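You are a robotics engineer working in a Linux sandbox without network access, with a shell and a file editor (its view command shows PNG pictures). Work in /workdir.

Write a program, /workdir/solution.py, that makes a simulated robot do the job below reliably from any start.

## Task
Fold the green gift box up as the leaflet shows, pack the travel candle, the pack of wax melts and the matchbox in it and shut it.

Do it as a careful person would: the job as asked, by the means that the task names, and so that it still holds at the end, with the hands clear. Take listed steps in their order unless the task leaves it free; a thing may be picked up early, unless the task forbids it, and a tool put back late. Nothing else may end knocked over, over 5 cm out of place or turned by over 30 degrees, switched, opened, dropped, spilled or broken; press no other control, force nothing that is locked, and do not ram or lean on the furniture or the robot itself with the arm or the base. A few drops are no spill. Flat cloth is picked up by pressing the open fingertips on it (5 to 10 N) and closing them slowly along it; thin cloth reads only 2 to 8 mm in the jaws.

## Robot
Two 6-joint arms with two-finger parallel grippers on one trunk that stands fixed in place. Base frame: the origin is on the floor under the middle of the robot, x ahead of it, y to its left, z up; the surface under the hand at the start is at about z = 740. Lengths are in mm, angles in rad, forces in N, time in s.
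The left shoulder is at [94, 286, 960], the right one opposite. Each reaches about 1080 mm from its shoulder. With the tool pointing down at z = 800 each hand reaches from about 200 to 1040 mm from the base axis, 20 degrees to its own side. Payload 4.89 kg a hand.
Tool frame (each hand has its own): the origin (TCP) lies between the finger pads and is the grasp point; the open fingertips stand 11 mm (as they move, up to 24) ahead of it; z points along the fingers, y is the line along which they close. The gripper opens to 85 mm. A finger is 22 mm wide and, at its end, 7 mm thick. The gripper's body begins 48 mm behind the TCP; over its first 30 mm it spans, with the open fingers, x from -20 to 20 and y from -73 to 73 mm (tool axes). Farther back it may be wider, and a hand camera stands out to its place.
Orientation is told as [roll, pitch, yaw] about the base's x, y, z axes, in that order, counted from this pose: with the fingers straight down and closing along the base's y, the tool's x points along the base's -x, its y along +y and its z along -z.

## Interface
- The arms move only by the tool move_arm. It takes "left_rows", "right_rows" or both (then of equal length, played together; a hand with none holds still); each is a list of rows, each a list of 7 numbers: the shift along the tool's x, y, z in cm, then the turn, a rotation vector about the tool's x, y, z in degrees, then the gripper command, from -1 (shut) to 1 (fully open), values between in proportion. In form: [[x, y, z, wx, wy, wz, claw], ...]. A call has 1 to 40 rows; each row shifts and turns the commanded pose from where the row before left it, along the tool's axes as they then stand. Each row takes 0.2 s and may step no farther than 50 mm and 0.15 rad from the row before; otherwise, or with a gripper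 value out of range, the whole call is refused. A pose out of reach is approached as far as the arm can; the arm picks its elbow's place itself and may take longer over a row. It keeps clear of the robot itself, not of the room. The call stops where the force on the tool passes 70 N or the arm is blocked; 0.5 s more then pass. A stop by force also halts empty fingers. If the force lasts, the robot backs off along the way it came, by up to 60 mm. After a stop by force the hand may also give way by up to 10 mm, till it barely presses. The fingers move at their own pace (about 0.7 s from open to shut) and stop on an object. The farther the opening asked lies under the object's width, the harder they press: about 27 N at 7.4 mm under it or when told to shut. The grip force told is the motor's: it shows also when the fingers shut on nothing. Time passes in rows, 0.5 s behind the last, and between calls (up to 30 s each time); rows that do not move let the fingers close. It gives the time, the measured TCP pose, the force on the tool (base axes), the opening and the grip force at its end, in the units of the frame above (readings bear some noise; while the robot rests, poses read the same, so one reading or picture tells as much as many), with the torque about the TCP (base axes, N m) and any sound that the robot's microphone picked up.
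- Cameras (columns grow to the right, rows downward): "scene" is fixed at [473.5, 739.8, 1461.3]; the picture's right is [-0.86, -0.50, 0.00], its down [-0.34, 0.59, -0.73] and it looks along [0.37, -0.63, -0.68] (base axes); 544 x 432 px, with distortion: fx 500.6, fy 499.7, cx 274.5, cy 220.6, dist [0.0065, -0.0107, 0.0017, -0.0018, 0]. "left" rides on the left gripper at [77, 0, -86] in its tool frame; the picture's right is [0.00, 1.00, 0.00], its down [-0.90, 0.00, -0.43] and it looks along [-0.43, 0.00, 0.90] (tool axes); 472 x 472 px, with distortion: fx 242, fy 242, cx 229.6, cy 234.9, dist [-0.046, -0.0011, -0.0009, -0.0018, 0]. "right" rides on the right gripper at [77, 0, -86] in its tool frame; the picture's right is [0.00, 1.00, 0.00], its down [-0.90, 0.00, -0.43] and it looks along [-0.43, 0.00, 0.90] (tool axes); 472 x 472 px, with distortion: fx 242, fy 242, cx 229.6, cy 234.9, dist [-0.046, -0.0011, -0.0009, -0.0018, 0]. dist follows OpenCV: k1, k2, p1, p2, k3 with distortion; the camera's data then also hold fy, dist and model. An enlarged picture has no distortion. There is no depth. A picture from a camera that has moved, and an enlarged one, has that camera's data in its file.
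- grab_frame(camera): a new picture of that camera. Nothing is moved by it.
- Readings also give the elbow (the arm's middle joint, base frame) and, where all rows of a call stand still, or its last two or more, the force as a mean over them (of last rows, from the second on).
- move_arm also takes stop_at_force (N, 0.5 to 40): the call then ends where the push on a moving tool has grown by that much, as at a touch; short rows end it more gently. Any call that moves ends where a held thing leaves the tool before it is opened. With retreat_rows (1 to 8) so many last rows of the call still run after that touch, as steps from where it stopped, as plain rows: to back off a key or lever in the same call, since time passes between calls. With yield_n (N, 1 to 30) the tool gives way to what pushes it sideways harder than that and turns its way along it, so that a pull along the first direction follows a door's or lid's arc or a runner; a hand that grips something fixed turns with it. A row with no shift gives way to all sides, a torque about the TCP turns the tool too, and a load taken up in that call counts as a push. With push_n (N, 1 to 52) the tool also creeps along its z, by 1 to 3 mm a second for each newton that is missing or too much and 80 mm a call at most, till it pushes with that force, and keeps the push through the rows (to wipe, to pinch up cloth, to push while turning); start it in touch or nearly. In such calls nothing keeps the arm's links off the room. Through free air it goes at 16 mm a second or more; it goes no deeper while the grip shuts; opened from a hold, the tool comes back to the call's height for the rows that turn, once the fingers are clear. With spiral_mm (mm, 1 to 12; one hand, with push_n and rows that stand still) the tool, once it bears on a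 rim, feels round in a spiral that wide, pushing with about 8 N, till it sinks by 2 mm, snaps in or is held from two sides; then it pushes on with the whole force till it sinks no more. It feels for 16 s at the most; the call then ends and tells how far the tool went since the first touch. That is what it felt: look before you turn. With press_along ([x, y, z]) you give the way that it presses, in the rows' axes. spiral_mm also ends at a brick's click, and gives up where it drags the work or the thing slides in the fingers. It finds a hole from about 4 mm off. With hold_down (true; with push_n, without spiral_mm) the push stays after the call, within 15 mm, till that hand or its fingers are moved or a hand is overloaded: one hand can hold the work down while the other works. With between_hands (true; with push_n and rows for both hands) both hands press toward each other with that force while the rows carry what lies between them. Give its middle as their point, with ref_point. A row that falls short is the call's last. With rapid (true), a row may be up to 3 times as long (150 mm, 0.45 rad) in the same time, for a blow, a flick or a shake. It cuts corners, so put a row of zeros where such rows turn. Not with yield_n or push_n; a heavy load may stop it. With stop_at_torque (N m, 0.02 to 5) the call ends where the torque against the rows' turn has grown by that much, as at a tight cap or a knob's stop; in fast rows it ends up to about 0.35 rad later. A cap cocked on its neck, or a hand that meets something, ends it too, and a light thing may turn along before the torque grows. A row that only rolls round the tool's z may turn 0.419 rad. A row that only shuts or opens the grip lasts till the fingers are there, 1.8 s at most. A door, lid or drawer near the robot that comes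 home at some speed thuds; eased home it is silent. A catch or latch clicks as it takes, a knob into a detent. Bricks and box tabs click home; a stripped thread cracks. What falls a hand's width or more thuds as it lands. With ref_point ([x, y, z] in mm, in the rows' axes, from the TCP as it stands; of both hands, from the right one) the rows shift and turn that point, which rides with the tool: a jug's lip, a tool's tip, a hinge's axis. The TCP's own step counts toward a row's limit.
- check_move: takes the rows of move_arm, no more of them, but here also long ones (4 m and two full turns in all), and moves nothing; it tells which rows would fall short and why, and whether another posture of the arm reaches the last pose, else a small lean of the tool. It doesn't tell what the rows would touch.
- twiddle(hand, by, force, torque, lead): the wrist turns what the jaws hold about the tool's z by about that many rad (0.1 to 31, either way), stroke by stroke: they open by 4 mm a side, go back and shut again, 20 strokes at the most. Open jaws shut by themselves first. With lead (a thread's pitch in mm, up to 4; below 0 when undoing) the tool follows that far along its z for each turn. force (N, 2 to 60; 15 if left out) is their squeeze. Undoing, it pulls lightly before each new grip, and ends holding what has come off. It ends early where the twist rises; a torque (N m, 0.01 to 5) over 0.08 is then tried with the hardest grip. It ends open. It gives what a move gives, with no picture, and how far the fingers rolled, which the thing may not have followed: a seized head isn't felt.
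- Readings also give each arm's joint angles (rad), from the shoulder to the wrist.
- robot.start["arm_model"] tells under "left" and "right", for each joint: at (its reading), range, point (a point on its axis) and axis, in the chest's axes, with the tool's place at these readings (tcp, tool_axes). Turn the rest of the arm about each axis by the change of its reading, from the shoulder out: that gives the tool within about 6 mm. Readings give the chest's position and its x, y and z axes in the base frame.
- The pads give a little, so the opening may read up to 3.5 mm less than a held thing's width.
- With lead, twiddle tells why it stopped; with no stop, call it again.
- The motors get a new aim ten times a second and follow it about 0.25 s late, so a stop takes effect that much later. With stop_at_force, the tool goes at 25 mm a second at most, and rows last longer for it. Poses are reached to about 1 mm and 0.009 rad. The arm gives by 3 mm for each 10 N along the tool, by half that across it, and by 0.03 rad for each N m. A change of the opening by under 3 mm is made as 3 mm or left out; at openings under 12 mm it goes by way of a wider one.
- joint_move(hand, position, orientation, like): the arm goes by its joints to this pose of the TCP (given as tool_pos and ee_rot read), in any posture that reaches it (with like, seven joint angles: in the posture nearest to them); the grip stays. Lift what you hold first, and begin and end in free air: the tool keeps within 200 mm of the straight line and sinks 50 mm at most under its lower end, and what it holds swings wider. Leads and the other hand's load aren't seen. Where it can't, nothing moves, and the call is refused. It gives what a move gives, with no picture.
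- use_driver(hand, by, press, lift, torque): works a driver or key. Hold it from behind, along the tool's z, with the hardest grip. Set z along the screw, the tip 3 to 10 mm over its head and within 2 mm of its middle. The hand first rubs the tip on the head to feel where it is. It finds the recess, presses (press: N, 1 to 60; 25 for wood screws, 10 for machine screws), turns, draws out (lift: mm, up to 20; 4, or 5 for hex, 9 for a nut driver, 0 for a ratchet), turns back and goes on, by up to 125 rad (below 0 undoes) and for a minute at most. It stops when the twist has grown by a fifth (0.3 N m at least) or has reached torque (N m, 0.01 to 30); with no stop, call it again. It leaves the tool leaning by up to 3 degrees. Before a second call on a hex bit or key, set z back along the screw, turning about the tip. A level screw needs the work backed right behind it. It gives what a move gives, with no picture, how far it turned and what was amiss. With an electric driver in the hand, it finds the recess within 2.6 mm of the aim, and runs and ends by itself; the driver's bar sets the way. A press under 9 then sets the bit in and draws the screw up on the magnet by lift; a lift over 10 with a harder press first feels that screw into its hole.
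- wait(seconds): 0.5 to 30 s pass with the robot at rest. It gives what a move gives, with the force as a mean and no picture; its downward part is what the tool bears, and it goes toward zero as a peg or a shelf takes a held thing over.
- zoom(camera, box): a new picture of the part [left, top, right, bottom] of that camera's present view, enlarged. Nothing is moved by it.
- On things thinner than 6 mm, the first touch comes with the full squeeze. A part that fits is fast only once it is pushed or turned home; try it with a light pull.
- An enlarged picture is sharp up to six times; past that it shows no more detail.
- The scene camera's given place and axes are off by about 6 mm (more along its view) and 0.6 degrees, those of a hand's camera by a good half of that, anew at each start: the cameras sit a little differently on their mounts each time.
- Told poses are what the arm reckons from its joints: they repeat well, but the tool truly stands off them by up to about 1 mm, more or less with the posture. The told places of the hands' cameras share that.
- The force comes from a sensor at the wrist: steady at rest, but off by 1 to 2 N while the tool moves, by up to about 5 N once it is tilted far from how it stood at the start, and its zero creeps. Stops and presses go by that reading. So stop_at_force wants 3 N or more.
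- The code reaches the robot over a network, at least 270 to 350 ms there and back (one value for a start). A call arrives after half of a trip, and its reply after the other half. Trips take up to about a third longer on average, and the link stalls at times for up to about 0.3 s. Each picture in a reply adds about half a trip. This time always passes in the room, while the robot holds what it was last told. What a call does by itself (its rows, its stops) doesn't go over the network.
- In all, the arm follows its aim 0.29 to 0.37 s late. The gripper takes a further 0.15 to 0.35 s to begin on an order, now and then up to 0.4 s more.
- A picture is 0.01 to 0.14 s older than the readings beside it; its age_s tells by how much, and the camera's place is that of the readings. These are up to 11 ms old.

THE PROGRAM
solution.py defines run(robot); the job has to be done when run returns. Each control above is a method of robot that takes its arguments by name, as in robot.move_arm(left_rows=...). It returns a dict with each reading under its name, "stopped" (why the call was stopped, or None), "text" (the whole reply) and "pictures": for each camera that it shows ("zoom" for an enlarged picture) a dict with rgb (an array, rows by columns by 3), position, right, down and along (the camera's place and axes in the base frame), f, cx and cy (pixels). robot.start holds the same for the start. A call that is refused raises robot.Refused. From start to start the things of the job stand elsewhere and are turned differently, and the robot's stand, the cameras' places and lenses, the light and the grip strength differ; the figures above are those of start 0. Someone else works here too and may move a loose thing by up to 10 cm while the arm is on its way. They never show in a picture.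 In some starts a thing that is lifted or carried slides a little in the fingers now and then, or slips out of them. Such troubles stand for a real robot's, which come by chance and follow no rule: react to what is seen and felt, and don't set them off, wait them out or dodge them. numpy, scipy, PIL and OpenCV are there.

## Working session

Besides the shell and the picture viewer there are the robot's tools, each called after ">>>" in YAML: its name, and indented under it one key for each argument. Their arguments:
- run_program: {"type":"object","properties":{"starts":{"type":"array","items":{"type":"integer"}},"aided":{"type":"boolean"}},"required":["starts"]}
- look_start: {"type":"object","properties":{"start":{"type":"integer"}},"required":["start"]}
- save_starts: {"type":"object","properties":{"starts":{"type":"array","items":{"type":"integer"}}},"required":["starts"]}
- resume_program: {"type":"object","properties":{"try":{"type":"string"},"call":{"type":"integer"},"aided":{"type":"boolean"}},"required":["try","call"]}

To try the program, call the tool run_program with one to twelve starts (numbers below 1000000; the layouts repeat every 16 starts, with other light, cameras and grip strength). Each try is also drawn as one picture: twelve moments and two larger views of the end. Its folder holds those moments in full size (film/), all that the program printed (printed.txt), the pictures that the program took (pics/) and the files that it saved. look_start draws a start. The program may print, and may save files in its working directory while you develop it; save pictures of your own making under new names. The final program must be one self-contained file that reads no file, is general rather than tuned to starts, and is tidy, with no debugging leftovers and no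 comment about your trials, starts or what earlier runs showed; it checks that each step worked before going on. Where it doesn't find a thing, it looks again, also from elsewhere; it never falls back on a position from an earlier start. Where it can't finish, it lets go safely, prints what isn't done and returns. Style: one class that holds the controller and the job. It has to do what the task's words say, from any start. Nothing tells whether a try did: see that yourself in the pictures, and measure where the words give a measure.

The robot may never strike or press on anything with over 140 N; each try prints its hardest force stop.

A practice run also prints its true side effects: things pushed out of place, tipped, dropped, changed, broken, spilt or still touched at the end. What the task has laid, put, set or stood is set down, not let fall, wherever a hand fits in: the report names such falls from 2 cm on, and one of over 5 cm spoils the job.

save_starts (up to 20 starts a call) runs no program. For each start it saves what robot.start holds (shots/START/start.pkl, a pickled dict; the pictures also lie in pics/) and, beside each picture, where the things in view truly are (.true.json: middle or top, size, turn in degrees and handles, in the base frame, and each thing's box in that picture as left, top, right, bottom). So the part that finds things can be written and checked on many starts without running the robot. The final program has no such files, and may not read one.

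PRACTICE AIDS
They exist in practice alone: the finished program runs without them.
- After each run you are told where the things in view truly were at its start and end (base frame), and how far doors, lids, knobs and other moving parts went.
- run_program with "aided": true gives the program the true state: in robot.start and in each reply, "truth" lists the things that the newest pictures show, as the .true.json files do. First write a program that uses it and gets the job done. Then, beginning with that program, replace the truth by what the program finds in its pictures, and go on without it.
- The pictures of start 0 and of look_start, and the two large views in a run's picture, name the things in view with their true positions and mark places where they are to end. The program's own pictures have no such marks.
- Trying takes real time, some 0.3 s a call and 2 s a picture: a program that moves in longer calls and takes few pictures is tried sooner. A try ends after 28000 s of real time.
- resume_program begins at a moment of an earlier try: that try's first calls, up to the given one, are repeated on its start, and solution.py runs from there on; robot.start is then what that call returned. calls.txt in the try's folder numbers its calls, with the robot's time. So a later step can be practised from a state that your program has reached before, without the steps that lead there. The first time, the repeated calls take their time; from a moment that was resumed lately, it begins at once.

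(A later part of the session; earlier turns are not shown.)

>>> run_program:
  starts: [685,687,701,703,672,675,676,678,680,681,682,686]

```text
start 685: the program ran to its end; ended at 998 s after 341 calls; force stops 0; side effects: none; picture: runs/082_start685/film.png
truly, at the start (base frame, mm): green gift box middle [639.0, -489.0, 741.0], turned -83.0 degrees; travel candle middle [901.0, -233.0, 753.0], turned 76.0 degrees; green gift box inside top [643.0, -489.0, 742.0], turned -83.0 degrees; pack of wax melts middle [407.0, -792.0, 749.0], turned -95.0 degrees; matchbox middle [459.0, -533.0, 748.0], turned 36.0 degrees; green gift box front wall middle [556.0, -499.0, 741.0], turned to 0.0 degrees (shut 90.0, open 0.0); green gift box left front ear middle [544.0, -388.0, 741.0], turned to -0.0 degrees (shut 90.0, open 0.0); green gift box right front ear middle [570.0, -610.0, 741.0], turned to -0.0 degrees (shut 90.0, open 0.0); green gift box left outer wall middle [625.0, -369.0, 741.0], turned to -0.0 degrees (shut 90.0, open 0.0); green gift box left wall top middle [621.0, -337.0, 741.0], turned to 0.0 degrees (shut 90.0, open 0.0); green gift box right outer wall middle [653.0, -610.0, 741.0], turned to -0.0 degrees (shut 90.0, open 0.0); green gift box left inner wall middle [617.0, -306.0, 741.0], turned to 0.0 degrees (shut 90.0, open 0.0); green gift box right wall top middle [657.0, -642.0, 741.0], turned to 0.0 degrees (shut 90.0, open 0.0); green gift box right inner wall middle [660.0, -673.0, 741.0], turned to 0.0 degrees (shut 90.0, open 0.0); green gift box back wall middle [722.0, -480.0, 741.0], turned to -0.0 degrees (shut 90.0, open 0.0); green gift box left back ear middle [707.0, -369.0, 741.0], turned to 0.0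 degrees (shut 90.0, open 0.0)
truly, at the end (base frame, mm): green gift box middle [597.0, -366.0, 741.0], turned -101.0 degrees; travel candle middle [603.0, -413.0, 755.0], turned -153.0 degrees; green gift box inside top [601.0, -366.0, 742.0], turned -101.0 degrees; green gift box left wall top middle [614.0, -279.0, 801.0], turned to 88.9 degrees (shut 90.0, open 0.0); green gift box left outer wall middle [614.0, -276.0, 771.0], turned to 89.6 degrees (shut 90.0, open 0.0); green gift box left lid wing middle [612.0, -285.0, 777.0], turned to 90.2 degrees (shut 90.0, open 0.0); green gift box left front ear middle [584.0, -273.0, 770.0], turned to 89.8 degrees (shut 90.0, open 0.0); green gift box left inner wall middle [613.0, -281.0, 772.0], turned to 91.4 degrees (shut 90.0, open 0.0); green gift box left back ear middle [643.0, -284.0, 769.0], turned to 89.9 degrees (shut 90.0, open 0.0); green gift box lid middle [597.0, -366.0, 799.0], turned to 91.1 degrees (shut 90.0, open 0.0); green gift box front wall middle [544.0, -356.0, 771.0], turned to 89.4 degrees (shut 90.0, open 0.0); green gift box tuck flap middle [546.0, -356.0, 770.0], turned to 88.5 degrees (shut 90.0, open 0.0); green gift box back wall middle [649.0, -376.0, 771.0], turned to 91.0 degrees (shut 90.0, open 0.0); green gift box right wall top middle [580.0, -453.0, 801.0], turned to 89.1 degrees (shut 90.0, open 0.0); green gift box right lid wing middle [581.0, -446.0, 777.0], turned to 90.5 degrees (shut 90.0, open 0.0); green gift box right front ear middle [551.0, -447.0, 770.0], turned to 89.5 degrees (shut 90.0, open 0.0)
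truly, parts that move: green gift box front wall turns from 90 (shut) to 0 (open) degrees: 0 at the start, -17 to 142 on the way, 89.4 at the end; green gift box left front ear turns from 90 (shut) to 0 (open) degrees: -0 at the start, -1.3 to 155.5 on the way, 89.8 at the end; green gift box right front ear turns from 90 (shut) to 0 (open) degrees: -0 at the start, -4.8 to 156.2 on the way, 89.5 at the end; green gift box left outer wall turns from 90 (shut) to 0 (open) degrees: -0 at the start, -0 to 90.6 on the way, 89.6 at the end; green gift box left wall top turns from 90 (shut) to 0 (open) degrees: 0 at the start, 0 to 101.6 on the way, 88.9 at the end; green gift box right outer wall turns from 90 (shut) to 0 (open) degrees: -0 at the start, -0.5 to 90.5 on the way, 89.6 at the end; green gift box left inner wall turns from 90 (shut) to 0 (open) degrees: 0 at the start, 0 to 104.3 on the way, 91.4 at the end; green gift box right wall top turns from 90 (shut) to 0 (open) degrees: 0 at the start, 0 to 102.7 on the way, 89.1 at the end
The box is folded, packed and shut.

start 687: the program ran to its end; ended at 942 s after 325 calls; force stops 0; side effects: none; picture: runs/082_start687/film.png
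truly, at the start (base frame, mm): green gift box middle [755.0, 193.0, 741.0], turned -33.0 degrees; travel candle middle [685.0, 551.0, 753.0], turned 175.0 degrees; green gift box inside top [758.0, 196.0, 742.0], turned -33.0 degrees; pack of wax melts middle [877.0, -54.0, 749.0], turned -110.0 degrees; matchbox middle [779.0, -209.0, 748.0], turned -56.0 degrees; green gift box left inner wall middle [600.0, 293.0, 741.0], turned to -0.0 degrees (shut 90.0, open 0.0); green gift box left back ear middle [706.0, 322.0, 741.0], turned to 0.0 degrees (shut 90.0, open 0.0); green gift box left wall top middle [626.0, 276.0, 741.0], turned to -0.0 degrees (shut 90.0, open 0.0); green gift box left lid wing middle [757.0, 390.0, 741.0], turned to 0.0 degrees (shut 90.0, open 0.0); green gift box left outer wall middle [654.0, 258.0, 741.0], turned to -0.0 degrees (shut 90.0, open 0.0); green gift box left front ear middle [617.0, 184.0, 741.0], turned to -0.0 degrees (shut 90.0, open 0.0); green gift box back wall middle [801.0, 263.0, 741.0], turned to -0.0 degrees (shut 90.0, open 0.0); green gift box lid middle [845.0, 332.0, 741.0], turned to -0.0 degrees (shut 90.0, open 0.0); green gift box front wall middle [711.0, 123.0, 741.0], turned to 0.0 degrees (shut 90.0, open 0.0); green gift box tuck flap middle [888.0, 399.0, 741.0], turned to -0.0 degrees (shut 90.0, open 0.0); green gift box right front ear middle [805.0, 64.0, 741.0], turned to -0.0 degrees (shut 90.0, open 0.0)
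truly, at the end (base frame, mm): green gift box middle [693.0, 198.0, 741.0], turned -90.0 degrees; travel candle middle [707.0, 152.0, 755.0], turned 133.0 degrees; green gift box inside top [697.0, 198.0, 742.0], turned -90.0 degrees; pack of wax melts middle [697.0, 250.0, 751.0], turned -2.0 degrees; green gift box right wall top middle [692.0, 109.0, 801.0], turned to 88.8 degrees (shut 90.0, open 0.0); green gift box right front ear middle [662.0, 110.0, 770.0], turned to 89.9 degrees (shut 90.0, open 0.0); green gift box right outer wall middle [692.0, 107.0, 771.0], turned to 89.6 degrees (shut 90.0, open 0.0); green gift box right lid wing middle [692.0, 116.0, 777.0], turned to 91.3 degrees (shut 90.0, open 0.0); green gift box right inner wall middle [692.0, 112.0, 772.0], turned to 91.5 degrees (shut 90.0, open 0.0); green gift box lid middle [693.0, 198.0, 799.0], turned to 91.0 degrees (shut 90.0, open 0.0); green gift box front wall middle [639.0, 198.0, 771.0], turned to 89.3 degrees (shut 90.0, open 0.0); green gift box tuck flap middle [641.0, 198.0, 770.0], turned to 88.6 degrees (shut 90.0, open 0.0); green gift box back wall middle [746.0, 197.0, 771.0], turned to 91.1 degrees (shut 90.0, open 0.0); green gift box left wall top middle [694.0, 287.0, 801.0], turned to 89.2 degrees (shut 90.0, open 0.0); green gift box left back ear middle [723.0, 286.0, 769.0], turned to 89.5 degrees (shut 90.0, open 0.0); pillar candle middle [1160.0, 600.0, 800.0], turned 180.0 degrees
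truly, parts that move: green gift box left inner wall turns from 90 (shut) to 0 (open) degrees: -0 at the start, -0 to 107.9 on the way, 90.9 at the end; green gift box left back ear turns from 90 (shut) to 0 (open) degrees: 0 at the start, 0 to 160.2 on the way, 89.5 at the end; green gift box left wall top turns from 90 (shut) to 0 (open) degrees: -0 at the start, -0 to 101.6 on the way, 89.2 at the end; green gift box left lid wing turns from 90 (shut) to 0 (open) degrees: 0 at the start, 0 to 153.8 on the way, 90.4 at the end; green gift box left outer wall turns from 90 (shut) to 0 (open) degrees: -0 at the start, -1.2 to 90.5 on the way, 89.6 at the end; green gift box left front ear turns from 90 (shut) to 0 (open) degrees: -0 at the start, -1.3 to 156 on the way, 89.5 at the end; green gift box back wall turns from 90 (shut) to 0 (open) degrees: -0 at the start, -0.8 to 138.2 on the way, 91.1 at the end; green gift box lid turns from 90 (shut) to 0 (open) degrees: -0 at the start, -15.7 to 91 on the way, 91 at the end
The box is folded, packed and shut.

start 701: the program ran to its end; ended at 981 s after 342 calls; force stops 0; side effects: none; picture: runs/082_start701/film.png
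truly, at the start (base frame, mm): green gift box middle [639.0, -489.0, 741.0], turned -83.0 degrees; travel candle middle [901.0, -233.0, 753.0], turned 76.0 degrees; green gift box inside top [643.0, -489.0, 742.0], turned -83.0 degrees; pack of wax melts middle [407.0, -792.0, 749.0], turned -95.0 degrees; matchbox middle [459.0, -533.0, 748.0], turned 36.0 degrees; green gift box right front ear middle [570.0, -610.0, 741.0], turned to -0.0 degrees (shut 90.0, open 0.0); green gift box front wall middle [556.0, -499.0, 741.0], turned to 0.0 degrees (shut 90.0, open 0.0); green gift box right outer wall middle [653.0, -610.0, 741.0], turned to -0.0 degrees (shut 90.0, open 0.0); green gift box right wall top middle [657.0, -642.0, 741.0], turned to 0.0 degrees (shut 90.0, open 0.0); green gift box right inner wall middle [660.0, -673.0, 741.0], turned to 0.0 degrees (shut 90.0, open 0.0); green gift box left front ear middle [544.0, -388.0, 741.0], turned to -0.0 degrees (shut 90.0, open 0.0); green gift box right back ear middle [733.0, -591.0, 741.0], turned to 0.0 degrees (shut 90.0, open 0.0); green gift box left inner wall middle [617.0, -306.0, 741.0], turned to 0.0 degrees (shut 90.0, open 0.0); green gift box left outer wall middle [625.0, -369.0, 741.0], turned to -0.0 degrees (shut 90.0, open 0.0); green gift box back wall middle [722.0, -480.0, 741.0], turned to -0.0 degrees (shut 90.0, open 0.0); green gift box left wall top middle [621.0, -337.0, 741.0], turned to 0.0 degrees (shut 90.0, open 0.0)
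truly, at the end (base frame, mm): green gift box middle [590.0, -369.0, 741.0], turned -101.0 degrees; travel candle middle [596.0, -417.0, 755.0], turned 122.0 degrees; green gift box inside top [594.0, -370.0, 742.0], turned -101.0 degrees; green gift box left wall top middle [606.0, -282.0, 801.0], turned to 89.2 degrees (shut 90.0, open 0.0); green gift box left outer wall middle [607.0, -280.0, 771.0], turned to 89.6 degrees (shut 90.0, open 0.0); green gift box left lid wing middle [605.0, -288.0, 777.0], turned to 90.0 degrees (shut 90.0, open 0.0); green gift box left front ear middle [577.0, -277.0, 770.0], turned to 89.7 degrees (shut 90.0, open 0.0); green gift box left inner wall middle [606.0, -284.0, 772.0], turned to 91.1 degrees (shut 90.0, open 0.0); green gift box left back ear middle [635.0, -288.0, 769.0], turned to 89.8 degrees (shut 90.0, open 0.0); green gift box lid middle [590.0, -369.0, 799.0], turned to 91.0 degrees (shut 90.0, open 0.0); green gift box front wall middle [537.0, -359.0, 771.0], turned to 89.3 degrees (shut 90.0, open 0.0); green gift box tuck flap middle [539.0, -359.0, 770.0], turned to 88.6 degrees (shut 90.0, open 0.0); green gift box back wall middle [642.0, -379.0, 771.0], turned to 91.1 degrees (shut 90.0, open 0.0); green gift box right wall top middle [573.0, -456.0, 801.0], turned to 87.3 degrees (shut 90.0, open 0.0); green gift box right lid wing middle [574.0, -450.0, 777.0], turned to 89.5 degrees (shut 90.0, open 0.0); green gift box right front ear middle [543.0, -451.0, 770.0], turned to 89.5 degrees (shut 90.0, open 0.0)
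truly, parts that move: green gift box right front ear turns from 90 (shut) to 0 (open) degrees: -0 at the start, -4.9 to 156.2 on the way, 89.5 at the end; green gift box front wall turns from 90 (shut) to 0 (open) degrees: 0 at the start, -16.4 to 142.1 on the way, 89.3 at the end; green gift box right outer wall turns from 90 (shut) to 0 (open) degrees: -0 at the start, -0.6 to 90.4 on the way, 89.6 at the end; green gift box right wall top turns from 90 (shut) to 0 (open) degrees: 0 at the start, 0 to 102.8 on the way, 87.3 at the end; green gift box right inner wall turns from 90 (shut) to 0 (open) degrees: 0 at the start, 0 to 95.3 on the way, 92.7 at the end; green gift box left front ear turns from 90 (shut) to 0 (open) degrees: -0 at the start, -1.3 to 155.5 on the way, 89.7 at the end; green gift box right back ear turns from 90 (shut) to 0 (open) degrees: 0 at the start, 0 to 160.6 on the way, 89.5 at the end; green gift box left inner wall turns from 90 (shut) to 0 (open) degrees: 0 at the start, 0 to 105 on the way, 91.1 at the end
The box is folded, packed and shut.

start 703: the program ran to its end; ended at 955 s after 329 calls; force stops 0; side effects: none; picture: runs/082_start703/film.png
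truly, at the start (base frame, mm): green gift box middle [755.0, 193.0, 741.0], turned -33.0 degrees; travel candle middle [685.0, 551.0, 753.0], turned 175.0 degrees; green gift box inside top [758.0, 196.0, 742.0], turned -33.0 degrees; pack of wax melts middle [877.0, -54.0, 749.0], turned -110.0 degrees; matchbox middle [779.0, -209.0, 748.0], turned -56.0 degrees; green gift box left inner wall middle [600.0, 293.0, 741.0], turned to -0.0 degrees (shut 90.0, open 0.0); green gift box left wall top middle [626.0, 276.0, 741.0], turned to -0.0 degrees (shut 90.0, open 0.0); green gift box left back ear middle [706.0, 322.0, 741.0], turned to 0.0 degrees (shut 90.0, open 0.0); green gift box front wall middle [711.0, 123.0, 741.0], turned to 0.0 degrees (shut 90.0, open 0.0); green gift box right front ear middle [805.0, 64.0, 741.0], turned to -0.0 degrees (shut 90.0, open 0.0); green gift box left outer wall middle [654.0, 258.0, 741.0], turned to -0.0 degrees (shut 90.0, open 0.0); green gift box left lid wing middle [757.0, 390.0, 741.0], turned to 0.0 degrees (shut 90.0, open 0.0); green gift box left front ear middle [617.0, 184.0, 741.0], turned to -0.0 degrees (shut 90.0, open 0.0); green gift box back wall middle [801.0, 263.0, 741.0], turned to -0.0 degrees (shut 90.0, open 0.0); green gift box lid middle [845.0, 332.0, 741.0], turned to -0.0 degrees (shut 90.0, open 0.0); green gift box right outer wall middle [857.0, 128.0, 741.0], turned to -0.0 degrees (shut 90.0, open 0.0)
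truly, at the end (base frame, mm): green gift box middle [695.0, 185.0, 741.0], turned -90.0 degrees; travel candle middle [711.0, 139.0, 755.0], turned 149.0 degrees; green gift box inside top [699.0, 185.0, 742.0], turned -90.0 degrees; pack of wax melts middle [701.0, 237.0, 751.0], turned -3.0 degrees; green gift box right wall top middle [695.0, 96.0, 801.0], turned to 87.3 degrees (shut 90.0, open 0.0); green gift box right front ear middle [665.0, 96.0, 770.0], turned to 89.7 degrees (shut 90.0, open 0.0); green gift box right outer wall middle [695.0, 94.0, 771.0], turned to 89.6 degrees (shut 90.0, open 0.0); green gift box right lid wing middle [695.0, 103.0, 777.0], turned to 92.1 degrees (shut 90.0, open 0.0); green gift box right inner wall middle [695.0, 99.0, 772.0], turned to 93.0 degrees (shut 90.0, open 0.0); green gift box right back ear middle [724.0, 97.0, 769.0], turned to 89.9 degrees (shut 90.0, open 0.0); green gift box lid middle [695.0, 185.0, 799.0], turned to 91.0 degrees (shut 90.0, open 0.0); green gift box front wall middle [641.0, 185.0, 771.0], turned to 89.3 degrees (shut 90.0, open 0.0); green gift box tuck flap middle [643.0, 185.0, 770.0], turned to 88.5 degrees (shut 90.0, open 0.0); green gift box back wall middle [748.0, 185.0, 771.0], turned to 91.1 degrees (shut 90.0, open 0.0); pillar candle middle [1160.0, 600.0, 800.0], turned 180.0 degrees; green gift box left wall top middle [695.0, 274.0, 801.0], turned to 88.7 degrees (shut 90.0, open 0.0)
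truly, parts that move: green gift box left inner wall turns from 90 (shut) to 0 (open) degrees: -0 at the start, -0 to 104.8 on the way, 91.4 at the end; green gift box left wall top turns from 90 (shut) to 0 (open) degrees: -0 at the start, -0 to 103.1 on the way, 88.7 at the end; green gift box left back ear turns from 90 (shut) to 0 (open) degrees: 0 at the start, 0 to 160.6 on the way, 89.5 at the end; green gift box front wall turns from 90 (shut) to 0 (open) degrees: 0 at the start, -16 to 141.4 on the way, 89.3 at the end; green gift box right front ear turns from 90 (shut) to 0 (open) degrees: -0 at the start, -4.2 to 154.7 on the way, 89.7 at the end; green gift box left outer wall turns from 90 (shut) to 0 (open) degrees: -0 at the start, -0.6 to 90.5 on the way, 89.6 at the end; green gift box left lid wing turns from 90 (shut) to 0 (open) degrees: 0 at the start, 0 to 154.9 on the way, 91.6 at the end; green gift box left front ear turns from 90 (shut) to 0 (open) degrees: -0 at the start, -1.3 to 155.7 on the way, 89.5 at the end
The box is folded, packed and shut.

start 672: the program ran to its end; ended at 957 s after 331 calls; force stops 0; side effects: none; picture: runs/082_start672/film.png
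truly, at the start (base frame, mm): green gift box middle [723.0, 197.0, 741.0], turned -80.0 degrees; travel candle middle [932.0, 410.0, 753.0], turned -36.0 degrees; green gift box inside top [727.0, 198.0, 742.0], turned -80.0 degrees; pack of wax melts middle [807.0, -87.0, 749.0], turned -152.0 degrees; matchbox middle [899.0, -40.0, 748.0], turned -161.0 degrees; green gift box left inner wall middle [692.0, 379.0, 741.0], turned to 0.0 degrees (shut 90.0, open 0.0); green gift box left wall top middle [697.0, 348.0, 741.0], turned to 0.0 degrees (shut 90.0, open 0.0); green gift box left outer wall middle [703.0, 316.0, 741.0], turned to -0.0 degrees (shut 90.0, open 0.0); green gift box left back ear middle [785.0, 321.0, 741.0], turned to 0.0 degrees (shut 90.0, open 0.0); green gift box left front ear middle [624.0, 293.0, 741.0], turned to -0.0 degrees (shut 90.0, open 0.0); green gift box left lid wing middle [870.0, 329.0, 741.0], turned to 0.0 degrees (shut 90.0, open 0.0); green gift box back wall middle [805.0, 211.0, 741.0], turned to -0.0 degrees (shut 90.0, open 0.0); green gift box front wall middle [641.0, 183.0, 741.0], turned to 0.0 degrees (shut 90.0, open 0.0); green gift box lid middle [887.0, 225.0, 741.0], turned to -0.0 degrees (shut 90.0, open 0.0); green gift box right inner wall middle [754.0, 14.0, 741.0], turned to 0.0 degrees (shut 90.0, open 0.0); green gift box right wall top middle [749.0, 46.0, 741.0], turned to 0.0 degrees (shut 90.0, open 0.0)
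truly, at the end (base frame, mm): green gift box middle [698.0, 196.0, 741.0], turned -91.0 degrees; travel candle middle [713.0, 145.0, 755.0], turned -37.0 degrees; green gift box inside top [702.0, 196.0, 742.0], turned -91.0 degrees; pack of wax melts middle [706.0, 247.0, 751.0], turned 179.0 degrees; matchbox middle [695.0, 200.0, 750.0], turned 179.0 degrees; green gift box right wall top middle [696.0, 107.0, 801.0], turned to 88.5 degrees (shut 90.0, open 0.0); green gift box right front ear middle [665.0, 108.0, 770.0], turned to 89.9 degrees (shut 90.0, open 0.0); green gift box right outer wall middle [696.0, 105.0, 771.0], turned to 89.6 degrees (shut 90.0, open 0.0); green gift box right lid wing middle [696.0, 114.0, 777.0], turned to 92.4 degrees (shut 90.0, open 0.0); green gift box right inner wall middle [696.0, 109.0, 772.0], turned to 91.8 degrees (shut 90.0, open 0.0); green gift box right back ear middle [725.0, 106.0, 769.0], turned to 89.9 degrees (shut 90.0, open 0.0); green gift box lid middle [698.0, 196.0, 799.0], turned to 90.9 degrees (shut 90.0, open 0.0); green gift box front wall middle [644.0, 197.0, 771.0], turned to 89.2 degrees (shut 90.0, open 0.0); green gift box tuck flap middle [646.0, 197.0, 770.0], turned to 88.7 degrees (shut 90.0, open 0.0); green gift box back wall middle [751.0, 194.0, 771.0], turned to 91.2 degrees (shut 90.0, open 0.0); green gift box left wall top middle [700.0, 284.0, 801.0], turned to 89.0 degrees (shut 90.0, open 0.0)
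truly, parts that move: green gift box left inner wall turns from 90 (shut) to 0 (open) degrees: 0 at the start, 0 to 97.1 on the way, 91.1 at the end; green gift box left wall top turns from 90 (shut) to 0 (open) degrees: 0 at the start, 0 to 98.2 on the way, 89 at the end; green gift box left outer wall turns from 90 (shut) to 0 (open) degrees: -0 at the start, -0 to 90.5 on the way, 89.6 at the end; green gift box left back ear turns from 90 (shut) to 0 (open) degrees: 0 at the start, 0 to 162.1 on the way, 89.5 at the end; green gift box left front ear turns from 90 (shut) to 0 (open) degrees: -0 at the start, -1.3 to 154.4 on the way, 89.5 at the end; green gift box left lid wing turns from 90 (shut) to 0 (open) degrees: 0 at the start, 0 to 154.7 on the way, 91.2 at the end; green gift box back wall turns from 90 (shut) to 0 (open) degrees: -0 at the start, -0.7 to 137 on the way, 91.2 at the end; green gift box front wall turns from 90 (shut) to 0 (open) degrees: 0 at the start, -17 to 141.3 on the way, 89.2 at the end
The box is folded, packed and shut.

start 675: the program ran to its end; ended at 1037 s after 386 calls; force stops 0; side effects: none; picture: runs/082_start675/film.png
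truly, at the start (base frame, mm): green gift box middle [780.0, 157.0, 741.0], turned 42.0 degrees; travel candle middle [991.0, 484.0, 753.0], turned -35.0 degrees; green gift box inside top [777.0, 160.0, 742.0], turned 42.0 degrees; pack of wax melts middle [1047.0, -182.0, 749.0], turned 122.0 degrees; matchbox middle [910.0, -184.0, 748.0], turned 138.0 degrees; green gift box left inner wall middle [641.0, 34.0, 741.0], turned to 0.0 degrees (shut 90.0, open 0.0); green gift box left wall top middle [665.0, 55.0, 741.0], turned to -0.0 degrees (shut 90.0, open 0.0); green gift box left front ear middle [750.0, 21.0, 741.0], turned to -0.0 degrees (shut 90.0, open 0.0); green gift box left outer wall middle [689.0, 76.0, 741.0], turned to -0.0 degrees (shut 90.0, open 0.0); green gift box tuck flap middle [617.0, 340.0, 741.0], turned to -0.0 degrees (shut 90.0, open 0.0); green gift box left lid wing middle [590.0, 212.0, 741.0], turned to -0.0 degrees (shut 90.0, open 0.0); green gift box lid middle [670.0, 281.0, 741.0], turned to -0.0 degrees (shut 90.0, open 0.0); green gift box left back ear middle [642.0, 144.0, 741.0], turned to 0.0 degrees (shut 90.0, open 0.0); green gift box right lid wing middle [747.0, 351.0, 741.0], turned to 0.0 degrees (shut 90.0, open 0.0); green gift box back wall middle [724.0, 219.0, 741.0], turned to -0.0 degrees (shut 90.0, open 0.0); green gift box front wall middle [835.0, 94.0, 741.0], turned to 0.0 degrees (shut 90.0, open 0.0)
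truly, at the end (base frame, mm): green gift box middle [745.0, 144.0, 741.0], turned -90.0 degrees; travel candle middle [761.0, 97.0, 755.0], turned -69.0 degrees; green gift box inside top [749.0, 144.0, 742.0], turned -90.0 degrees; matchbox middle [730.0, 146.0, 750.0], turned 179.0 degrees; green gift box right wall top middle [745.0, 55.0, 801.0], turned to 88.5 degrees (shut 90.0, open 0.0); green gift box right front ear middle [715.0, 55.0, 770.0], turned to 89.7 degrees (shut 90.0, open 0.0); green gift box right outer wall middle [745.0, 53.0, 771.0], turned to 89.6 degrees (shut 90.0, open 0.0); green gift box right lid wing middle [745.0, 62.0, 777.0], turned to 91.5 degrees (shut 90.0, open 0.0); green gift box right inner wall middle [745.0, 57.0, 772.0], turned to 91.8 degrees (shut 90.0, open 0.0); green gift box right back ear middle [774.0, 55.0, 769.0], turned to 89.7 degrees (shut 90.0, open 0.0); green gift box lid middle [745.0, 144.0, 799.0], turned to 91.0 degrees (shut 90.0, open 0.0); green gift box front wall middle [692.0, 144.0, 771.0], turned to 89.2 degrees (shut 90.0, open 0.0); green gift box tuck flap middle [694.0, 144.0, 770.0], turned to 88.6 degrees (shut 90.0, open 0.0); green gift box back wall middle [798.0, 143.0, 771.0], turned to 91.1 degrees (shut 90.0, open 0.0); green gift box left wall top middle [746.0, 232.0, 801.0], turned to 89.6 degrees (shut 90.0, open 0.0); green gift box left back ear middle [775.0, 232.0, 769.0], turned to 89.5 degrees (shut 90.0, open 0.0)
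truly, parts that move: green gift box left inner wall turns from 90 (shut) to 0 (open) degrees: 0 at the start, 0 to 95.2 on the way, 90.5 at the end; green gift box left wall top turns from 90 (shut) to 0 (open) degrees: -0 at the start, -0 to 102.2 on the way, 89.6 at the end; green gift box left front ear turns from 90 (shut) to 0 (open) degrees: -0 at the start, -4 to 155.1 on the way, 89.5 at the end; green gift box left outer wall turns from 90 (shut) to 0 (open) degrees: -0 at the start, -0.1 to 90.5 on the way, 89.6 at the end; green gift box tuck flap turns from 90 (shut) to 0 (open) degrees: -0 at the start, -0.4 to 116.5 on the way, 88.6 at the end; green gift box left lid wing turns from 90 (shut) to 0 (open) degrees: -0 at the start, -0 to 156.2 on the way, 91.6 at the end; green gift box lid turns from 90 (shut) to 0 (open) degrees: -0 at the start, -26.5 to 91 on the way, 91 at the end; green gift box left back ear turns from 90 (shut) to 0 (open) degrees: 0 at the start, -1.1 to 162.9 on the way, 89.5 at the end
The box is folded, packed and shut.

start 676: the program ran to its end; ended at 937 s after 318 calls; force stops 0; side effects: none; picture: runs/082_start676/film.png
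truly, at the start (base frame, mm): green gift box middle [759.0, 210.0, 741.0], turned -83.0 degrees; travel candle middle [677.0, 501.0, 753.0], turned 105.0 degrees; green gift box inside top [763.0, 210.0, 742.0], turned -83.0 degrees; pack of wax melts middle [948.0, -70.0, 749.0], turned 45.0 degrees; matchbox middle [711.0, -110.0, 748.0], turned 26.0 degrees; green gift box left front ear middle [664.0, 311.0, 741.0], turned to -0.0 degrees (shut 90.0, open 0.0); green gift box right front ear middle [691.0, 89.0, 741.0], turned to -0.0 degrees (shut 90.0, open 0.0); green gift box left inner wall middle [736.0, 393.0, 741.0], turned to 0.0 degrees (shut 90.0, open 0.0); green gift box left wall top middle [740.0, 362.0, 741.0], turned to 0.0 degrees (shut 90.0, open 0.0); green gift box left outer wall middle [744.0, 330.0, 741.0], turned to -0.0 degrees (shut 90.0, open 0.0); green gift box right inner wall middle [781.0, 26.0, 741.0], turned to 0.0 degrees (shut 90.0, open 0.0); green gift box right wall top middle [778.0, 58.0, 741.0], turned to 0.0 degrees (shut 90.0, open 0.0); green gift box front wall middle [676.0, 200.0, 741.0], turned to 0.0 degrees (shut 90.0, open 0.0); green gift box right outer wall middle [774.0, 90.0, 741.0], turned to -0.0 degrees (shut 90.0, open 0.0); green gift box left back ear middle [826.0, 331.0, 741.0], turned to 0.0 degrees (shut 90.0, open 0.0); green gift box back wall middle [842.0, 220.0, 741.0], turned to -0.0 degrees (shut 90.0, open 0.0)
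truly, at the end (base frame, mm): green gift box middle [701.0, 188.0, 741.0], turned -90.0 degrees; travel candle middle [716.0, 138.0, 755.0], turned 9.0 degrees; green gift box inside top [705.0, 188.0, 742.0], turned -90.0 degrees; pack of wax melts middle [705.0, 237.0, 751.0], turned 5.0 degrees; matchbox middle [700.0, 192.0, 750.0], turned 1.0 degrees; green gift box right wall top middle [701.0, 99.0, 801.0], turned to 88.1 degrees (shut 90.0, open 0.0); green gift box right back ear middle [731.0, 99.0, 769.0], turned to 89.9 degrees (shut 90.0, open 0.0); green gift box right outer wall middle [701.0, 97.0, 771.0], turned to 89.6 degrees (shut 90.0, open 0.0); green gift box right lid wing middle [701.0, 105.0, 777.0], turned to 90.8 degrees (shut 90.0, open 0.0); green gift box right inner wall middle [701.0, 101.0, 772.0], turned to 92.2 degrees (shut 90.0, open 0.0); green gift box right front ear middle [671.0, 99.0, 770.0], turned to 89.8 degrees (shut 90.0, open 0.0); green gift box lid middle [701.0, 188.0, 799.0], turned to 91.0 degrees (shut 90.0, open 0.0); green gift box back wall middle [754.0, 188.0, 771.0], turned to 91.2 degrees (shut 90.0, open 0.0); green gift box tuck flap middle [649.0, 187.0, 770.0], turned to 88.6 degrees (shut 90.0, open 0.0); green gift box front wall middle [647.0, 187.0, 771.0], turned to 89.2 degrees (shut 90.0, open 0.0); pillar candle middle [1160.0, 700.0, 800.0], turned 180.0 degrees
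truly, parts that move: green gift box left front ear turns from 90 (shut) to 0 (open) degrees: -0 at the start, -1.3 to 155.4 on the way, 89.5 at the end; green gift box right front ear turns from 90 (shut) to 0 (open) degrees: -0 at the start, -4.1 to 154.9 on the way, 89.8 at the end; green gift box left inner wall turns from 90 (shut) to 0 (open) degrees: 0 at the start, 0 to 106 on the way, 91.1 at the end; green gift box left wall top turns from 90 (shut) to 0 (open) degrees: 0 at the start, 0 to 103.3 on the way, 89 at the end; green gift box left outer wall turns from 90 (shut) to 0 (open) degrees: -0 at the start, -1 to 90.4 on the way, 89.6 at the end; green gift box right inner wall turns from 90 (shut) to 0 (open) degrees: 0 at the start, 0 to 94.5 on the way, 92.2 at the end; green gift box right wall top turns from 90 (shut) to 0 (open) degrees: 0 at the start, 0 to 102.4 on the way, 88.1 at the end; green gift box front wall turns from 90 (shut) to 0 (open) degrees: 0 at the start, -15.6 to 141.3 on the way, 89.2 at the end
The box is folded, packed and shut.

start 678: the program ran to its end; ended at 924 s after 321 calls; force stops 0; side effects: none; picture: runs/082_start678/film.png
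truly, at the start (base frame, mm): green gift box middle [744.0, 217.0, 741.0], turned -105.0 degrees; travel candle middle [986.0, 442.0, 753.0], turned -69.0 degrees; green gift box inside top [748.0, 216.0, 742.0], turned -105.0 degrees; pack of wax melts middle [1007.0, -22.0, 749.0], turned 54.0 degrees; matchbox middle [962.0, -208.0, 748.0], turned 145.0 degrees; green gift box left front ear middle [693.0, 346.0, 741.0], turned to -0.0 degrees (shut 90.0, open 0.0); green gift box left inner wall middle [791.0, 396.0, 741.0], turned to 0.0 degrees (shut 90.0, open 0.0); green gift box left wall top middle [783.0, 365.0, 741.0], turned to 0.0 degrees (shut 90.0, open 0.0); green gift box left outer wall middle [775.0, 334.0, 741.0], turned to -0.0 degrees (shut 90.0, open 0.0); green gift box front wall middle [664.0, 238.0, 741.0], turned to 0.0 degrees (shut 90.0, open 0.0); green gift box left back ear middle [852.0, 305.0, 741.0], turned to 0.0 degrees (shut 90.0, open 0.0); green gift box right inner wall middle [698.0, 38.0, 741.0], turned to 0.0 degrees (shut 90.0, open 0.0); green gift box back wall middle [825.0, 196.0, 741.0], turned to -0.0 degrees (shut 90.0, open 0.0); green gift box right wall top middle [706.0, 69.0, 741.0], turned to 0.0 degrees (shut 90.0, open 0.0); green gift box right front ear middle [637.0, 129.0, 741.0], turned to -0.0 degrees (shut 90.0, open 0.0); green gift box left lid wing middle [933.0, 276.0, 741.0], turned to 0.0 degrees (shut 90.0, open 0.0)
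truly, at the end (base frame, mm): green gift box middle [744.0, 140.0, 741.0], turned -91.0 degrees; travel candle middle [756.0, 93.0, 755.0], turned -78.0 degrees; green gift box inside top [748.0, 140.0, 742.0], turned -91.0 degrees; pack of wax melts middle [753.0, 189.0, 751.0], turned -3.0 degrees; green gift box right wall top middle [742.0, 52.0, 801.0], turned to 88.9 degrees (shut 90.0, open 0.0); green gift box right front ear middle [712.0, 52.0, 770.0], turned to 89.5 degrees (shut 90.0, open 0.0); green gift box right outer wall middle [742.0, 49.0, 771.0], turned to 89.6 degrees (shut 90.0, open 0.0); green gift box right lid wing middle [742.0, 59.0, 777.0], turned to 91.5 degrees (shut 90.0, open 0.0); green gift box right inner wall middle [742.0, 54.0, 772.0], turned to 91.4 degrees (shut 90.0, open 0.0); green gift box right back ear middle [772.0, 51.0, 769.0], turned to 89.6 degrees (shut 90.0, open 0.0); green gift box lid middle [744.0, 140.0, 799.0], turned to 91.1 degrees (shut 90.0, open 0.0); green gift box front wall middle [690.0, 141.0, 771.0], turned to 89.4 degrees (shut 90.0, open 0.0); green gift box tuck flap middle [692.0, 141.0, 770.0], turned to 88.5 degrees (shut 90.0, open 0.0); green gift box back wall middle [797.0, 139.0, 771.0], turned to 91.0 degrees (shut 90.0, open 0.0); green gift box left wall top middle [746.0, 229.0, 801.0], turned to 88.1 degrees (shut 90.0, open 0.0); green gift box left back ear middle [775.0, 229.0, 769.0], turned to 89.5 degrees (shut 90.0, open 0.0)
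truly, parts that move: green gift box left front ear turns from 90 (shut) to 0 (open) degrees: -0 at the start, -4.4 to 155 on the way, 89.5 at the end; green gift box left inner wall turns from 90 (shut) to 0 (open) degrees: 0 at the start, 0 to 105.4 on the way, 92 at the end; green gift box left wall top turns from 90 (shut) to 0 (open) degrees: 0 at the start, 0 to 102.6 on the way, 88.1 at the end; green gift box left outer wall turns from 90 (shut) to 0 (open) degrees: -0 at the start, -0.3 to 90.4 on the way, 89.6 at the end; green gift box front wall turns from 90 (shut) to 0 (open) degrees: 0 at the start, -15.6 to 141.6 on the way, 89.4 at the end; green gift box left back ear turns from 90 (shut) to 0 (open) degrees: 0 at the start, -0.1 to 160.8 on the way, 89.5 at the end; green gift box right inner wall turns from 90 (shut) to 0 (open) degrees: 0 at the start, 0 to 104.5 on the way, 91.4 at the end; green gift box back wall turns from 90 (shut) to 0 (open) degrees: -0 at the start, -1.6 to 137.8 on the way, 91 at the end
The box is folded, packed and shut.

start 680: the program ran to its end; ended at 968 s after 328 calls; force stops 0; side effects: none; picture: runs/082_start680/film.png
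truly, at the start (base frame, mm): green gift box middle [754.0, 198.0, 741.0], turned -150.0 degrees; travel candle middle [1022.0, 209.0, 753.0], turned -24.0 degrees; green gift box inside top [756.0, 195.0, 742.0], turned -150.0 degrees; pack of wax melts middle [800.0, -167.0, 749.0], turned -13.0 degrees; matchbox middle [623.0, -9.0, 748.0], turned 17.0 degrees; green gift box right front ear middle [616.0, 213.0, 741.0], turned to -0.0 degrees (shut 90.0, open 0.0); green gift box right inner wall middle [594.0, 105.0, 741.0], turned to 0.0 degrees (shut 90.0, open 0.0); green gift box right lid wing middle [747.0, 1.0, 741.0], turned to 0.0 degrees (shut 90.0, open 0.0); green gift box right back ear middle [698.0, 71.0, 741.0], turned to 0.0 degrees (shut 90.0, open 0.0); green gift box front wall middle [712.0, 270.0, 741.0], turned to 0.0 degrees (shut 90.0, open 0.0); green gift box right wall top middle [621.0, 121.0, 741.0], turned to 0.0 degrees (shut 90.0, open 0.0); green gift box right outer wall middle [649.0, 138.0, 741.0], turned to -0.0 degrees (shut 90.0, open 0.0); green gift box left front ear middle [809.0, 325.0, 741.0], turned to -0.0 degrees (shut 90.0, open 0.0); green gift box lid middle [837.0, 55.0, 741.0], turned to -0.0 degrees (shut 90.0, open 0.0); green gift box back wall middle [796.0, 126.0, 741.0], turned to -0.0 degrees (shut 90.0, open 0.0); green gift box tuck flap middle [877.0, -14.0, 741.0], turned to -0.0 degrees (shut 90.0, open 0.0)
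truly, at the end (base frame, mm): green gift box middle [681.0, 124.0, 741.0], turned -105.0 degrees; travel candle middle [683.0, 76.0, 755.0], turned -48.0 degrees; green gift box inside top [685.0, 123.0, 742.0], turned -105.0 degrees; pack of wax melts middle [701.0, 172.0, 751.0], turned -20.0 degrees; matchbox middle [669.0, 132.0, 750.0], turned -15.0 degrees; green gift box right wall top middle [658.0, 38.0, 801.0], turned to 89.3 degrees (shut 90.0, open 0.0); green gift box right front ear middle [629.0, 47.0, 770.0], turned to 89.7 degrees (shut 90.0, open 0.0); green gift box right outer wall middle [657.0, 36.0, 771.0], turned to 89.6 degrees (shut 90.0, open 0.0); green gift box right lid wing middle [660.0, 45.0, 777.0], turned to 91.5 degrees (shut 90.0, open 0.0); green gift box right inner wall middle [659.0, 41.0, 772.0], turned to 91.0 degrees (shut 90.0, open 0.0); green gift box right back ear middle [687.0, 31.0, 769.0], turned to 89.9 degrees (shut 90.0, open 0.0); green gift box lid middle [682.0, 124.0, 799.0], turned to 91.1 degrees (shut 90.0, open 0.0); green gift box front wall middle [630.0, 138.0, 771.0], turned to 89.4 degrees (shut 90.0, open 0.0); green gift box tuck flap middle [631.0, 138.0, 770.0], turned to 88.5 degrees (shut 90.0, open 0.0); green gift box back wall middle [733.0, 110.0, 771.0], turned to 91.0 degrees (shut 90.0, open 0.0); green gift box left wall top middle [705.0, 210.0, 801.0], turned to 88.9 degrees (shut 90.0, open 0.0)
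truly, parts that move: green gift box right front ear turns from 90 (shut) to 0 (open) degrees: -0 at the start, -4 to 155.7 on the way, 89.7 at the end; green gift box right inner wall turns from 90 (shut) to 0 (open) degrees: 0 at the start, 0 to 95.4 on the way, 91 at the end; green gift box right lid wing turns from 90 (shut) to 0 (open) degrees: 0 at the start, 0 to 155.1 on the way, 91.5 at the end; green gift box right back ear turns from 90 (shut) to 0 (open) degrees: 0 at the start, 0 to 160.8 on the way, 89.9 at the end; green gift box front wall turns from 90 (shut) to 0 (open) degrees: 0 at the start, -16.6 to 141.2 on the way, 89.4 at the end; green gift box right wall top turns from 90 (shut) to 0 (open) degrees: 0 at the start, 0 to 102.3 on the way, 89.3 at the end; green gift box right outer wall turns from 90 (shut) to 0 (open) degrees: -0 at the start, -0.5 to 90.4 on the way, 89.6 at the end; green gift box left front ear turns from 90 (shut) to 0 (open) degrees: -0 at the start, -1.3 to 154.9 on the way, 89.5 at the end
The box is folded, packed and shut.

start 681: the program ran to its end; ended at 1034 s after 363 calls; force stops 0; side effects: none; picture: runs/082_start681/film.png
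truly, at the start (base frame, mm): green gift box middle [833.0, 138.0, 741.0], turned 55.0 degrees; travel candle middle [919.0, 521.0, 753.0], turned 122.0 degrees; green gift box inside top [830.0, 140.0, 742.0], turned 55.0 degrees; pack of wax melts middle [837.0, -109.0, 749.0], turned 22.0 degrees; matchbox middle [932.0, -132.0, 748.0], turned 69.0 degrees; green gift box tuck flap middle [632.0, 278.0, 741.0], turned to -0.0 degrees (shut 90.0, open 0.0); green gift box left inner wall middle [727.0, -14.0, 741.0], turned to 0.0 degrees (shut 90.0, open 0.0); green gift box lid middle [697.0, 233.0, 741.0], turned to -0.0 degrees (shut 90.0, open 0.0); green gift box right lid wing middle [756.0, 320.0, 741.0], turned to 0.0 degrees (shut 90.0, open 0.0); green gift box left wall top middle [745.0, 12.0, 741.0], turned to 0.0 degrees (shut 90.0, open 0.0); green gift box left lid wing middle [636.0, 148.0, 741.0], turned to 0.0 degrees (shut 90.0, open 0.0); green gift box left outer wall middle [764.0, 39.0, 741.0], turned to -0.0 degrees (shut 90.0, open 0.0); green gift box left front ear middle [836.0, -1.0, 741.0], turned to -0.0 degrees (shut 90.0, open 0.0); green gift box back wall middle [764.0, 186.0, 741.0], turned to -0.0 degrees (shut 90.0, open 0.0); green gift box left back ear middle [702.0, 93.0, 741.0], turned to 0.0 degrees (shut 90.0, open 0.0); green gift box right back ear middle [830.0, 277.0, 741.0], turned to 0.0 degrees (shut 90.0, open 0.0)
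truly, at the end (base frame, mm): green gift box middle [743.0, 132.0, 741.0], turned -91.0 degrees; travel candle middle [756.0, 85.0, 755.0], turned 84.0 degrees; green gift box inside top [747.0, 132.0, 742.0], turned -91.0 degrees; pack of wax melts middle [751.0, 183.0, 751.0], turned -6.0 degrees; green gift box right wall top middle [742.0, 43.0, 801.0], turned to 88.4 degrees (shut 90.0, open 0.0); green gift box right front ear middle [711.0, 44.0, 770.0], turned to 89.9 degrees (shut 90.0, open 0.0); green gift box right outer wall middle [742.0, 41.0, 771.0], turned to 89.6 degrees (shut 90.0, open 0.0); green gift box right lid wing middle [741.0, 50.0, 777.0], turned to 91.0 degrees (shut 90.0, open 0.0); green gift box right inner wall middle [742.0, 46.0, 772.0], turned to 91.9 degrees (shut 90.0, open 0.0); green gift box right back ear middle [771.0, 43.0, 769.0], turned to 90.0 degrees (shut 90.0, open 0.0); green gift box lid middle [743.0, 132.0, 799.0], turned to 91.0 degrees (shut 90.0, open 0.0); green gift box front wall middle [689.0, 132.0, 771.0], turned to 89.3 degrees (shut 90.0, open 0.0); green gift box tuck flap middle [691.0, 132.0, 770.0], turned to 88.6 degrees (shut 90.0, open 0.0); green gift box back wall middle [795.0, 131.0, 771.0], turned to 91.1 degrees (shut 90.0, open 0.0); green gift box left wall top middle [743.0, 221.0, 801.0], turned to 89.4 degrees (shut 90.0, open 0.0); green gift box left back ear middle [773.0, 220.0, 769.0], turned to 89.5 degrees (shut 90.0, open 0.0)
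truly, parts that move: green gift box tuck flap turns from 90 (shut) to 0 (open) degrees: -0 at the start, -0.1 to 116.1 on the way, 88.6 at the end; green gift box left inner wall turns from 90 (shut) to 0 (open) degrees: 0 at the start, 0 to 106.4 on the way, 90.7 at the end; green gift box lid turns from 90 (shut) to 0 (open) degrees: -0 at the start, -25.4 to 91 on the way, 91 at the end; green gift box right lid wing turns from 90 (shut) to 0 (open) degrees: 0 at the start, 0 to 154.9 on the way, 91 at the end; green gift box left wall top turns from 90 (shut) to 0 (open) degrees: 0 at the start, 0 to 102.2 on the way, 89.4 at the end; green gift box left lid wing turns from 90 (shut) to 0 (open) degrees: 0 at the start, 0 to 157.7 on the way, 92.3 at the end; green gift box left outer wall turns from 90 (shut) to 0 (open) degrees: -0 at the start, -1.4 to 90.5 on the way, 89.6 at the end; green gift box left front ear turns from 90 (shut) to 0 (open) degrees: -0 at the start, -3.7 to 156.8 on the way, 89.5 at the end
The box is folded, packed and shut.

start 682: the program ran to its end; ended at 936 s after 337 calls; force stops 0; side effects: none; picture: runs/082_start682/film.png
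truly, at the start (base frame, mm): green gift box middle [728.0, 94.0, 741.0], turned -67.0 degrees; travel candle middle [904.0, 563.0, 753.0], turned 62.0 degrees; green gift box inside top [732.0, 96.0, 742.0], turned -67.0 degrees; pack of wax melts middle [756.0, -161.0, 749.0], turned 41.0 degrees; matchbox middle [641.0, -277.0, 748.0], turned 120.0 degrees; green gift box left front ear middle [609.0, 166.0, 741.0], turned to -0.0 degrees (shut 90.0, open 0.0); green gift box right front ear middle [697.0, -41.0, 741.0], turned to -0.0 degrees (shut 90.0, open 0.0); green gift box left inner wall middle [656.0, 265.0, 741.0], turned to 0.0 degrees (shut 90.0, open 0.0); green gift box left wall top middle [669.0, 236.0, 741.0], turned to 0.0 degrees (shut 90.0, open 0.0); green gift box left outer wall middle [681.0, 206.0, 741.0], turned to -0.0 degrees (shut 90.0, open 0.0); green gift box front wall middle [652.0, 62.0, 741.0], turned to 0.0 degrees (shut 90.0, open 0.0); green gift box right inner wall middle [800.0, -76.0, 741.0], turned to 0.0 degrees (shut 90.0, open 0.0); green gift box right wall top middle [788.0, -47.0, 741.0], turned to 0.0 degrees (shut 90.0, open 0.0); green gift box right outer wall middle [776.0, -17.0, 741.0], turned to -0.0 degrees (shut 90.0, open 0.0); green gift box left back ear middle [760.0, 229.0, 741.0], turned to 0.0 degrees (shut 90.0, open 0.0); green gift box back wall middle [805.0, 127.0, 741.0], turned to -0.0 degrees (shut 90.0, open 0.0)
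truly, at the end (base frame, mm): green gift box middle [695.0, 73.0, 741.0], turned -89.0 degrees; green gift box inside top [699.0, 73.0, 742.0], turned -89.0 degrees; pack of wax melts middle [698.0, 125.0, 751.0], turned 0.0 degrees; matchbox middle [678.0, 75.0, 750.0], turned -179.0 degrees; green gift box right wall top middle [697.0, -15.0, 801.0], turned to 89.1 degrees (shut 90.0, open 0.0); green gift box right back ear middle [726.0, -15.0, 769.0], turned to 90.0 degrees (shut 90.0, open 0.0); green gift box right outer wall middle [697.0, -18.0, 771.0], turned to 89.6 degrees (shut 90.0, open 0.0); green gift box right lid wing middle [696.0, -9.0, 777.0], turned to 90.1 degrees (shut 90.0, open 0.0); green gift box right inner wall middle [696.0, -13.0, 772.0], turned to 91.2 degrees (shut 90.0, open 0.0); green gift box right front ear middle [666.0, -16.0, 770.0], turned to 89.9 degrees (shut 90.0, open 0.0); green gift box lid middle [695.0, 73.0, 799.0], turned to 91.0 degrees (shut 90.0, open 0.0); green gift box back wall middle [748.0, 74.0, 771.0], turned to 91.0 degrees (shut 90.0, open 0.0); green gift box tuck flap middle [643.0, 72.0, 770.0], turned to 88.6 degrees (shut 90.0, open 0.0); green gift box front wall middle [641.0, 72.0, 771.0], turned to 89.4 degrees (shut 90.0, open 0.0); green gift box left wall top middle [693.0, 162.0, 801.0], turned to 88.7 degrees (shut 90.0, open 0.0); green gift box left back ear middle [723.0, 162.0, 769.0], turned to 89.5 degrees (shut 90.0, open 0.0)
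truly, parts that move: green gift box left front ear turns from 90 (shut) to 0 (open) degrees: -0 at the start, -1.3 to 155.8 on the way, 89.5 at the end; green gift box right front ear turns from 90 (shut) to 0 (open) degrees: -0 at the start, -3.9 to 156.6 on the way, 89.9 at the end; green gift box left inner wall turns from 90 (shut) to 0 (open) degrees: 0 at the start, 0 to 96.3 on the way, 91.4 at the end; green gift box left wall top turns from 90 (shut) to 0 (open) degrees: 0 at the start, 0 to 100 on the way, 88.7 at the end; green gift box left outer wall turns from 90 (shut) to 0 (open) degrees: -0 at the start, -0.9 to 90.5 on the way, 89.6 at the end; green gift box front wall turns from 90 (shut) to 0 (open) degrees: 0 at the start, -16.4 to 141.1 on the way, 89.4 at the end; green gift box right inner wall turns from 90 (shut) to 0 (open) degrees: 0 at the start, 0 to 107 on the way, 91.2 at the end; green gift box right wall top turns from 90 (shut) to 0 (open) degrees: 0 at the start, 0 to 102.2 on the way, 89.1 at the end
The box is folded, packed and shut.

start 686: the program ran to its end; ended at 1051 s after 364 calls; force stops 0; side effects: none; picture: runs/082_start686/film.png
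truly, at the start (base frame, mm): green gift box middle [760.0, -353.0, 741.0], turned -86.0 degrees; travel candle middle [986.0, -86.0, 753.0], turned -27.0 degrees; green gift box inside top [764.0, -353.0, 742.0], turned -86.0 degrees; pack of wax melts middle [638.0, -646.0, 749.0], turned -127.0 degrees; matchbox middle [565.0, -361.0, 748.0], turned 120.0 degrees; green gift box left inner wall middle [747.0, -168.0, 741.0], turned to 0.0 degrees (shut 90.0, open 0.0); green gift box left front ear middle [670.0, -247.0, 741.0], turned to -0.0 degrees (shut 90.0, open 0.0); green gift box left wall top middle [749.0, -200.0, 741.0], turned to 0.0 degrees (shut 90.0, open 0.0); green gift box right front ear middle [686.0, -470.0, 741.0], turned to -0.0 degrees (shut 90.0, open 0.0); green gift box left outer wall middle [751.0, -232.0, 741.0], turned to -0.0 degrees (shut 90.0, open 0.0); green gift box front wall middle [677.0, -359.0, 741.0], turned to 0.0 degrees (shut 90.0, open 0.0); green gift box right outer wall middle [768.0, -474.0, 741.0], turned to -0.0 degrees (shut 90.0, open 0.0); green gift box right wall top middle [770.0, -506.0, 741.0], turned to 0.0 degrees (shut 90.0, open 0.0); green gift box right inner wall middle [773.0, -538.0, 741.0], turned to 0.0 degrees (shut 90.0, open 0.0); green gift box left back ear middle [833.0, -236.0, 741.0], turned to 0.0 degrees (shut 90.0, open 0.0)
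truly, at the end (base frame, mm): green gift box middle [563.0, -419.0, 741.0], turned -100.0 degrees; travel candle middle [568.0, -467.0, 755.0], turned -80.0 degrees; green gift box inside top [567.0, -419.0, 742.0], turned -100.0 degrees; matchbox middle [548.0, -411.0, 750.0], turned 170.0 degrees; green gift box left wall top middle [579.0, -331.0, 801.0], turned to 88.7 degrees (shut 90.0, open 0.0); green gift box left outer wall middle [579.0, -329.0, 771.0], turned to 89.6 degrees (shut 90.0, open 0.0); green gift box left lid wing middle [577.0, -338.0, 777.0], turned to 91.9 degrees (shut 90.0, open 0.0); green gift box left front ear middle [549.0, -326.0, 770.0], turned to 89.8 degrees (shut 90.0, open 0.0); green gift box left inner wall middle [578.0, -334.0, 772.0], turned to 91.6 degrees (shut 90.0, open 0.0); green gift box left back ear middle [608.0, -337.0, 769.0], turned to 89.9 degrees (shut 90.0, open 0.0); green gift box lid middle [563.0, -419.0, 799.0], turned to 90.8 degrees (shut 90.0, open 0.0); green gift box tuck flap middle [512.0, -409.0, 771.0], turned to 88.8 degrees (shut 90.0, open 0.0); green gift box front wall middle [510.0, -409.0, 771.0], turned to 89.3 degrees (shut 90.0, open 0.0); green gift box back wall middle [615.0, -428.0, 771.0], turned to 91.1 degrees (shut 90.0, open 0.0); green gift box right wall top middle [547.0, -506.0, 801.0], turned to 88.5 degrees (shut 90.0, open 0.0); green gift box right lid wing middle [548.0, -500.0, 777.0], turned to 88.6 degrees (shut 90.0, open 0.0)
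truly, parts that move: green gift box left inner wall turns from 90 (shut) to 0 (open) degrees: 0 at the start, 0 to 104.1 on the way, 91.6 at the end; green gift box left front ear turns from 90 (shut) to 0 (open) degrees: -0 at the start, -1.3 to 155.6 on the way, 89.8 at the end; green gift box left wall top turns from 90 (shut) to 0 (open) degrees: 0 at the start, 0 to 99.9 on the way, 88.7 at the end; green gift box right front ear turns from 90 (shut) to 0 (open) degrees: -0 at the start, -4.4 to 155.8 on the way, 89.5 at the end; green gift box left outer wall turns from 90 (shut) to 0 (open) degrees: -0 at the start, -0 to 90.5 on the way, 89.6 at the end; green gift box front wall turns from 90 (shut) to 0 (open) degrees: 0 at the start, -16.2 to 141.6 on the way, 89.3 at the end; green gift box right outer wall turns from 90 (shut) to 0 (open) degrees: -0 at the start, -0.4 to 90.5 on the way, 89.6 at the end; green gift box right wall top turns from 90 (shut) to 0 (open) degrees: 0 at the start, 0 to 102.6 on the way, 88.5 at the end
The pack of wax melts has slipped from the right hand.
The box is folded, packed and shut.
```

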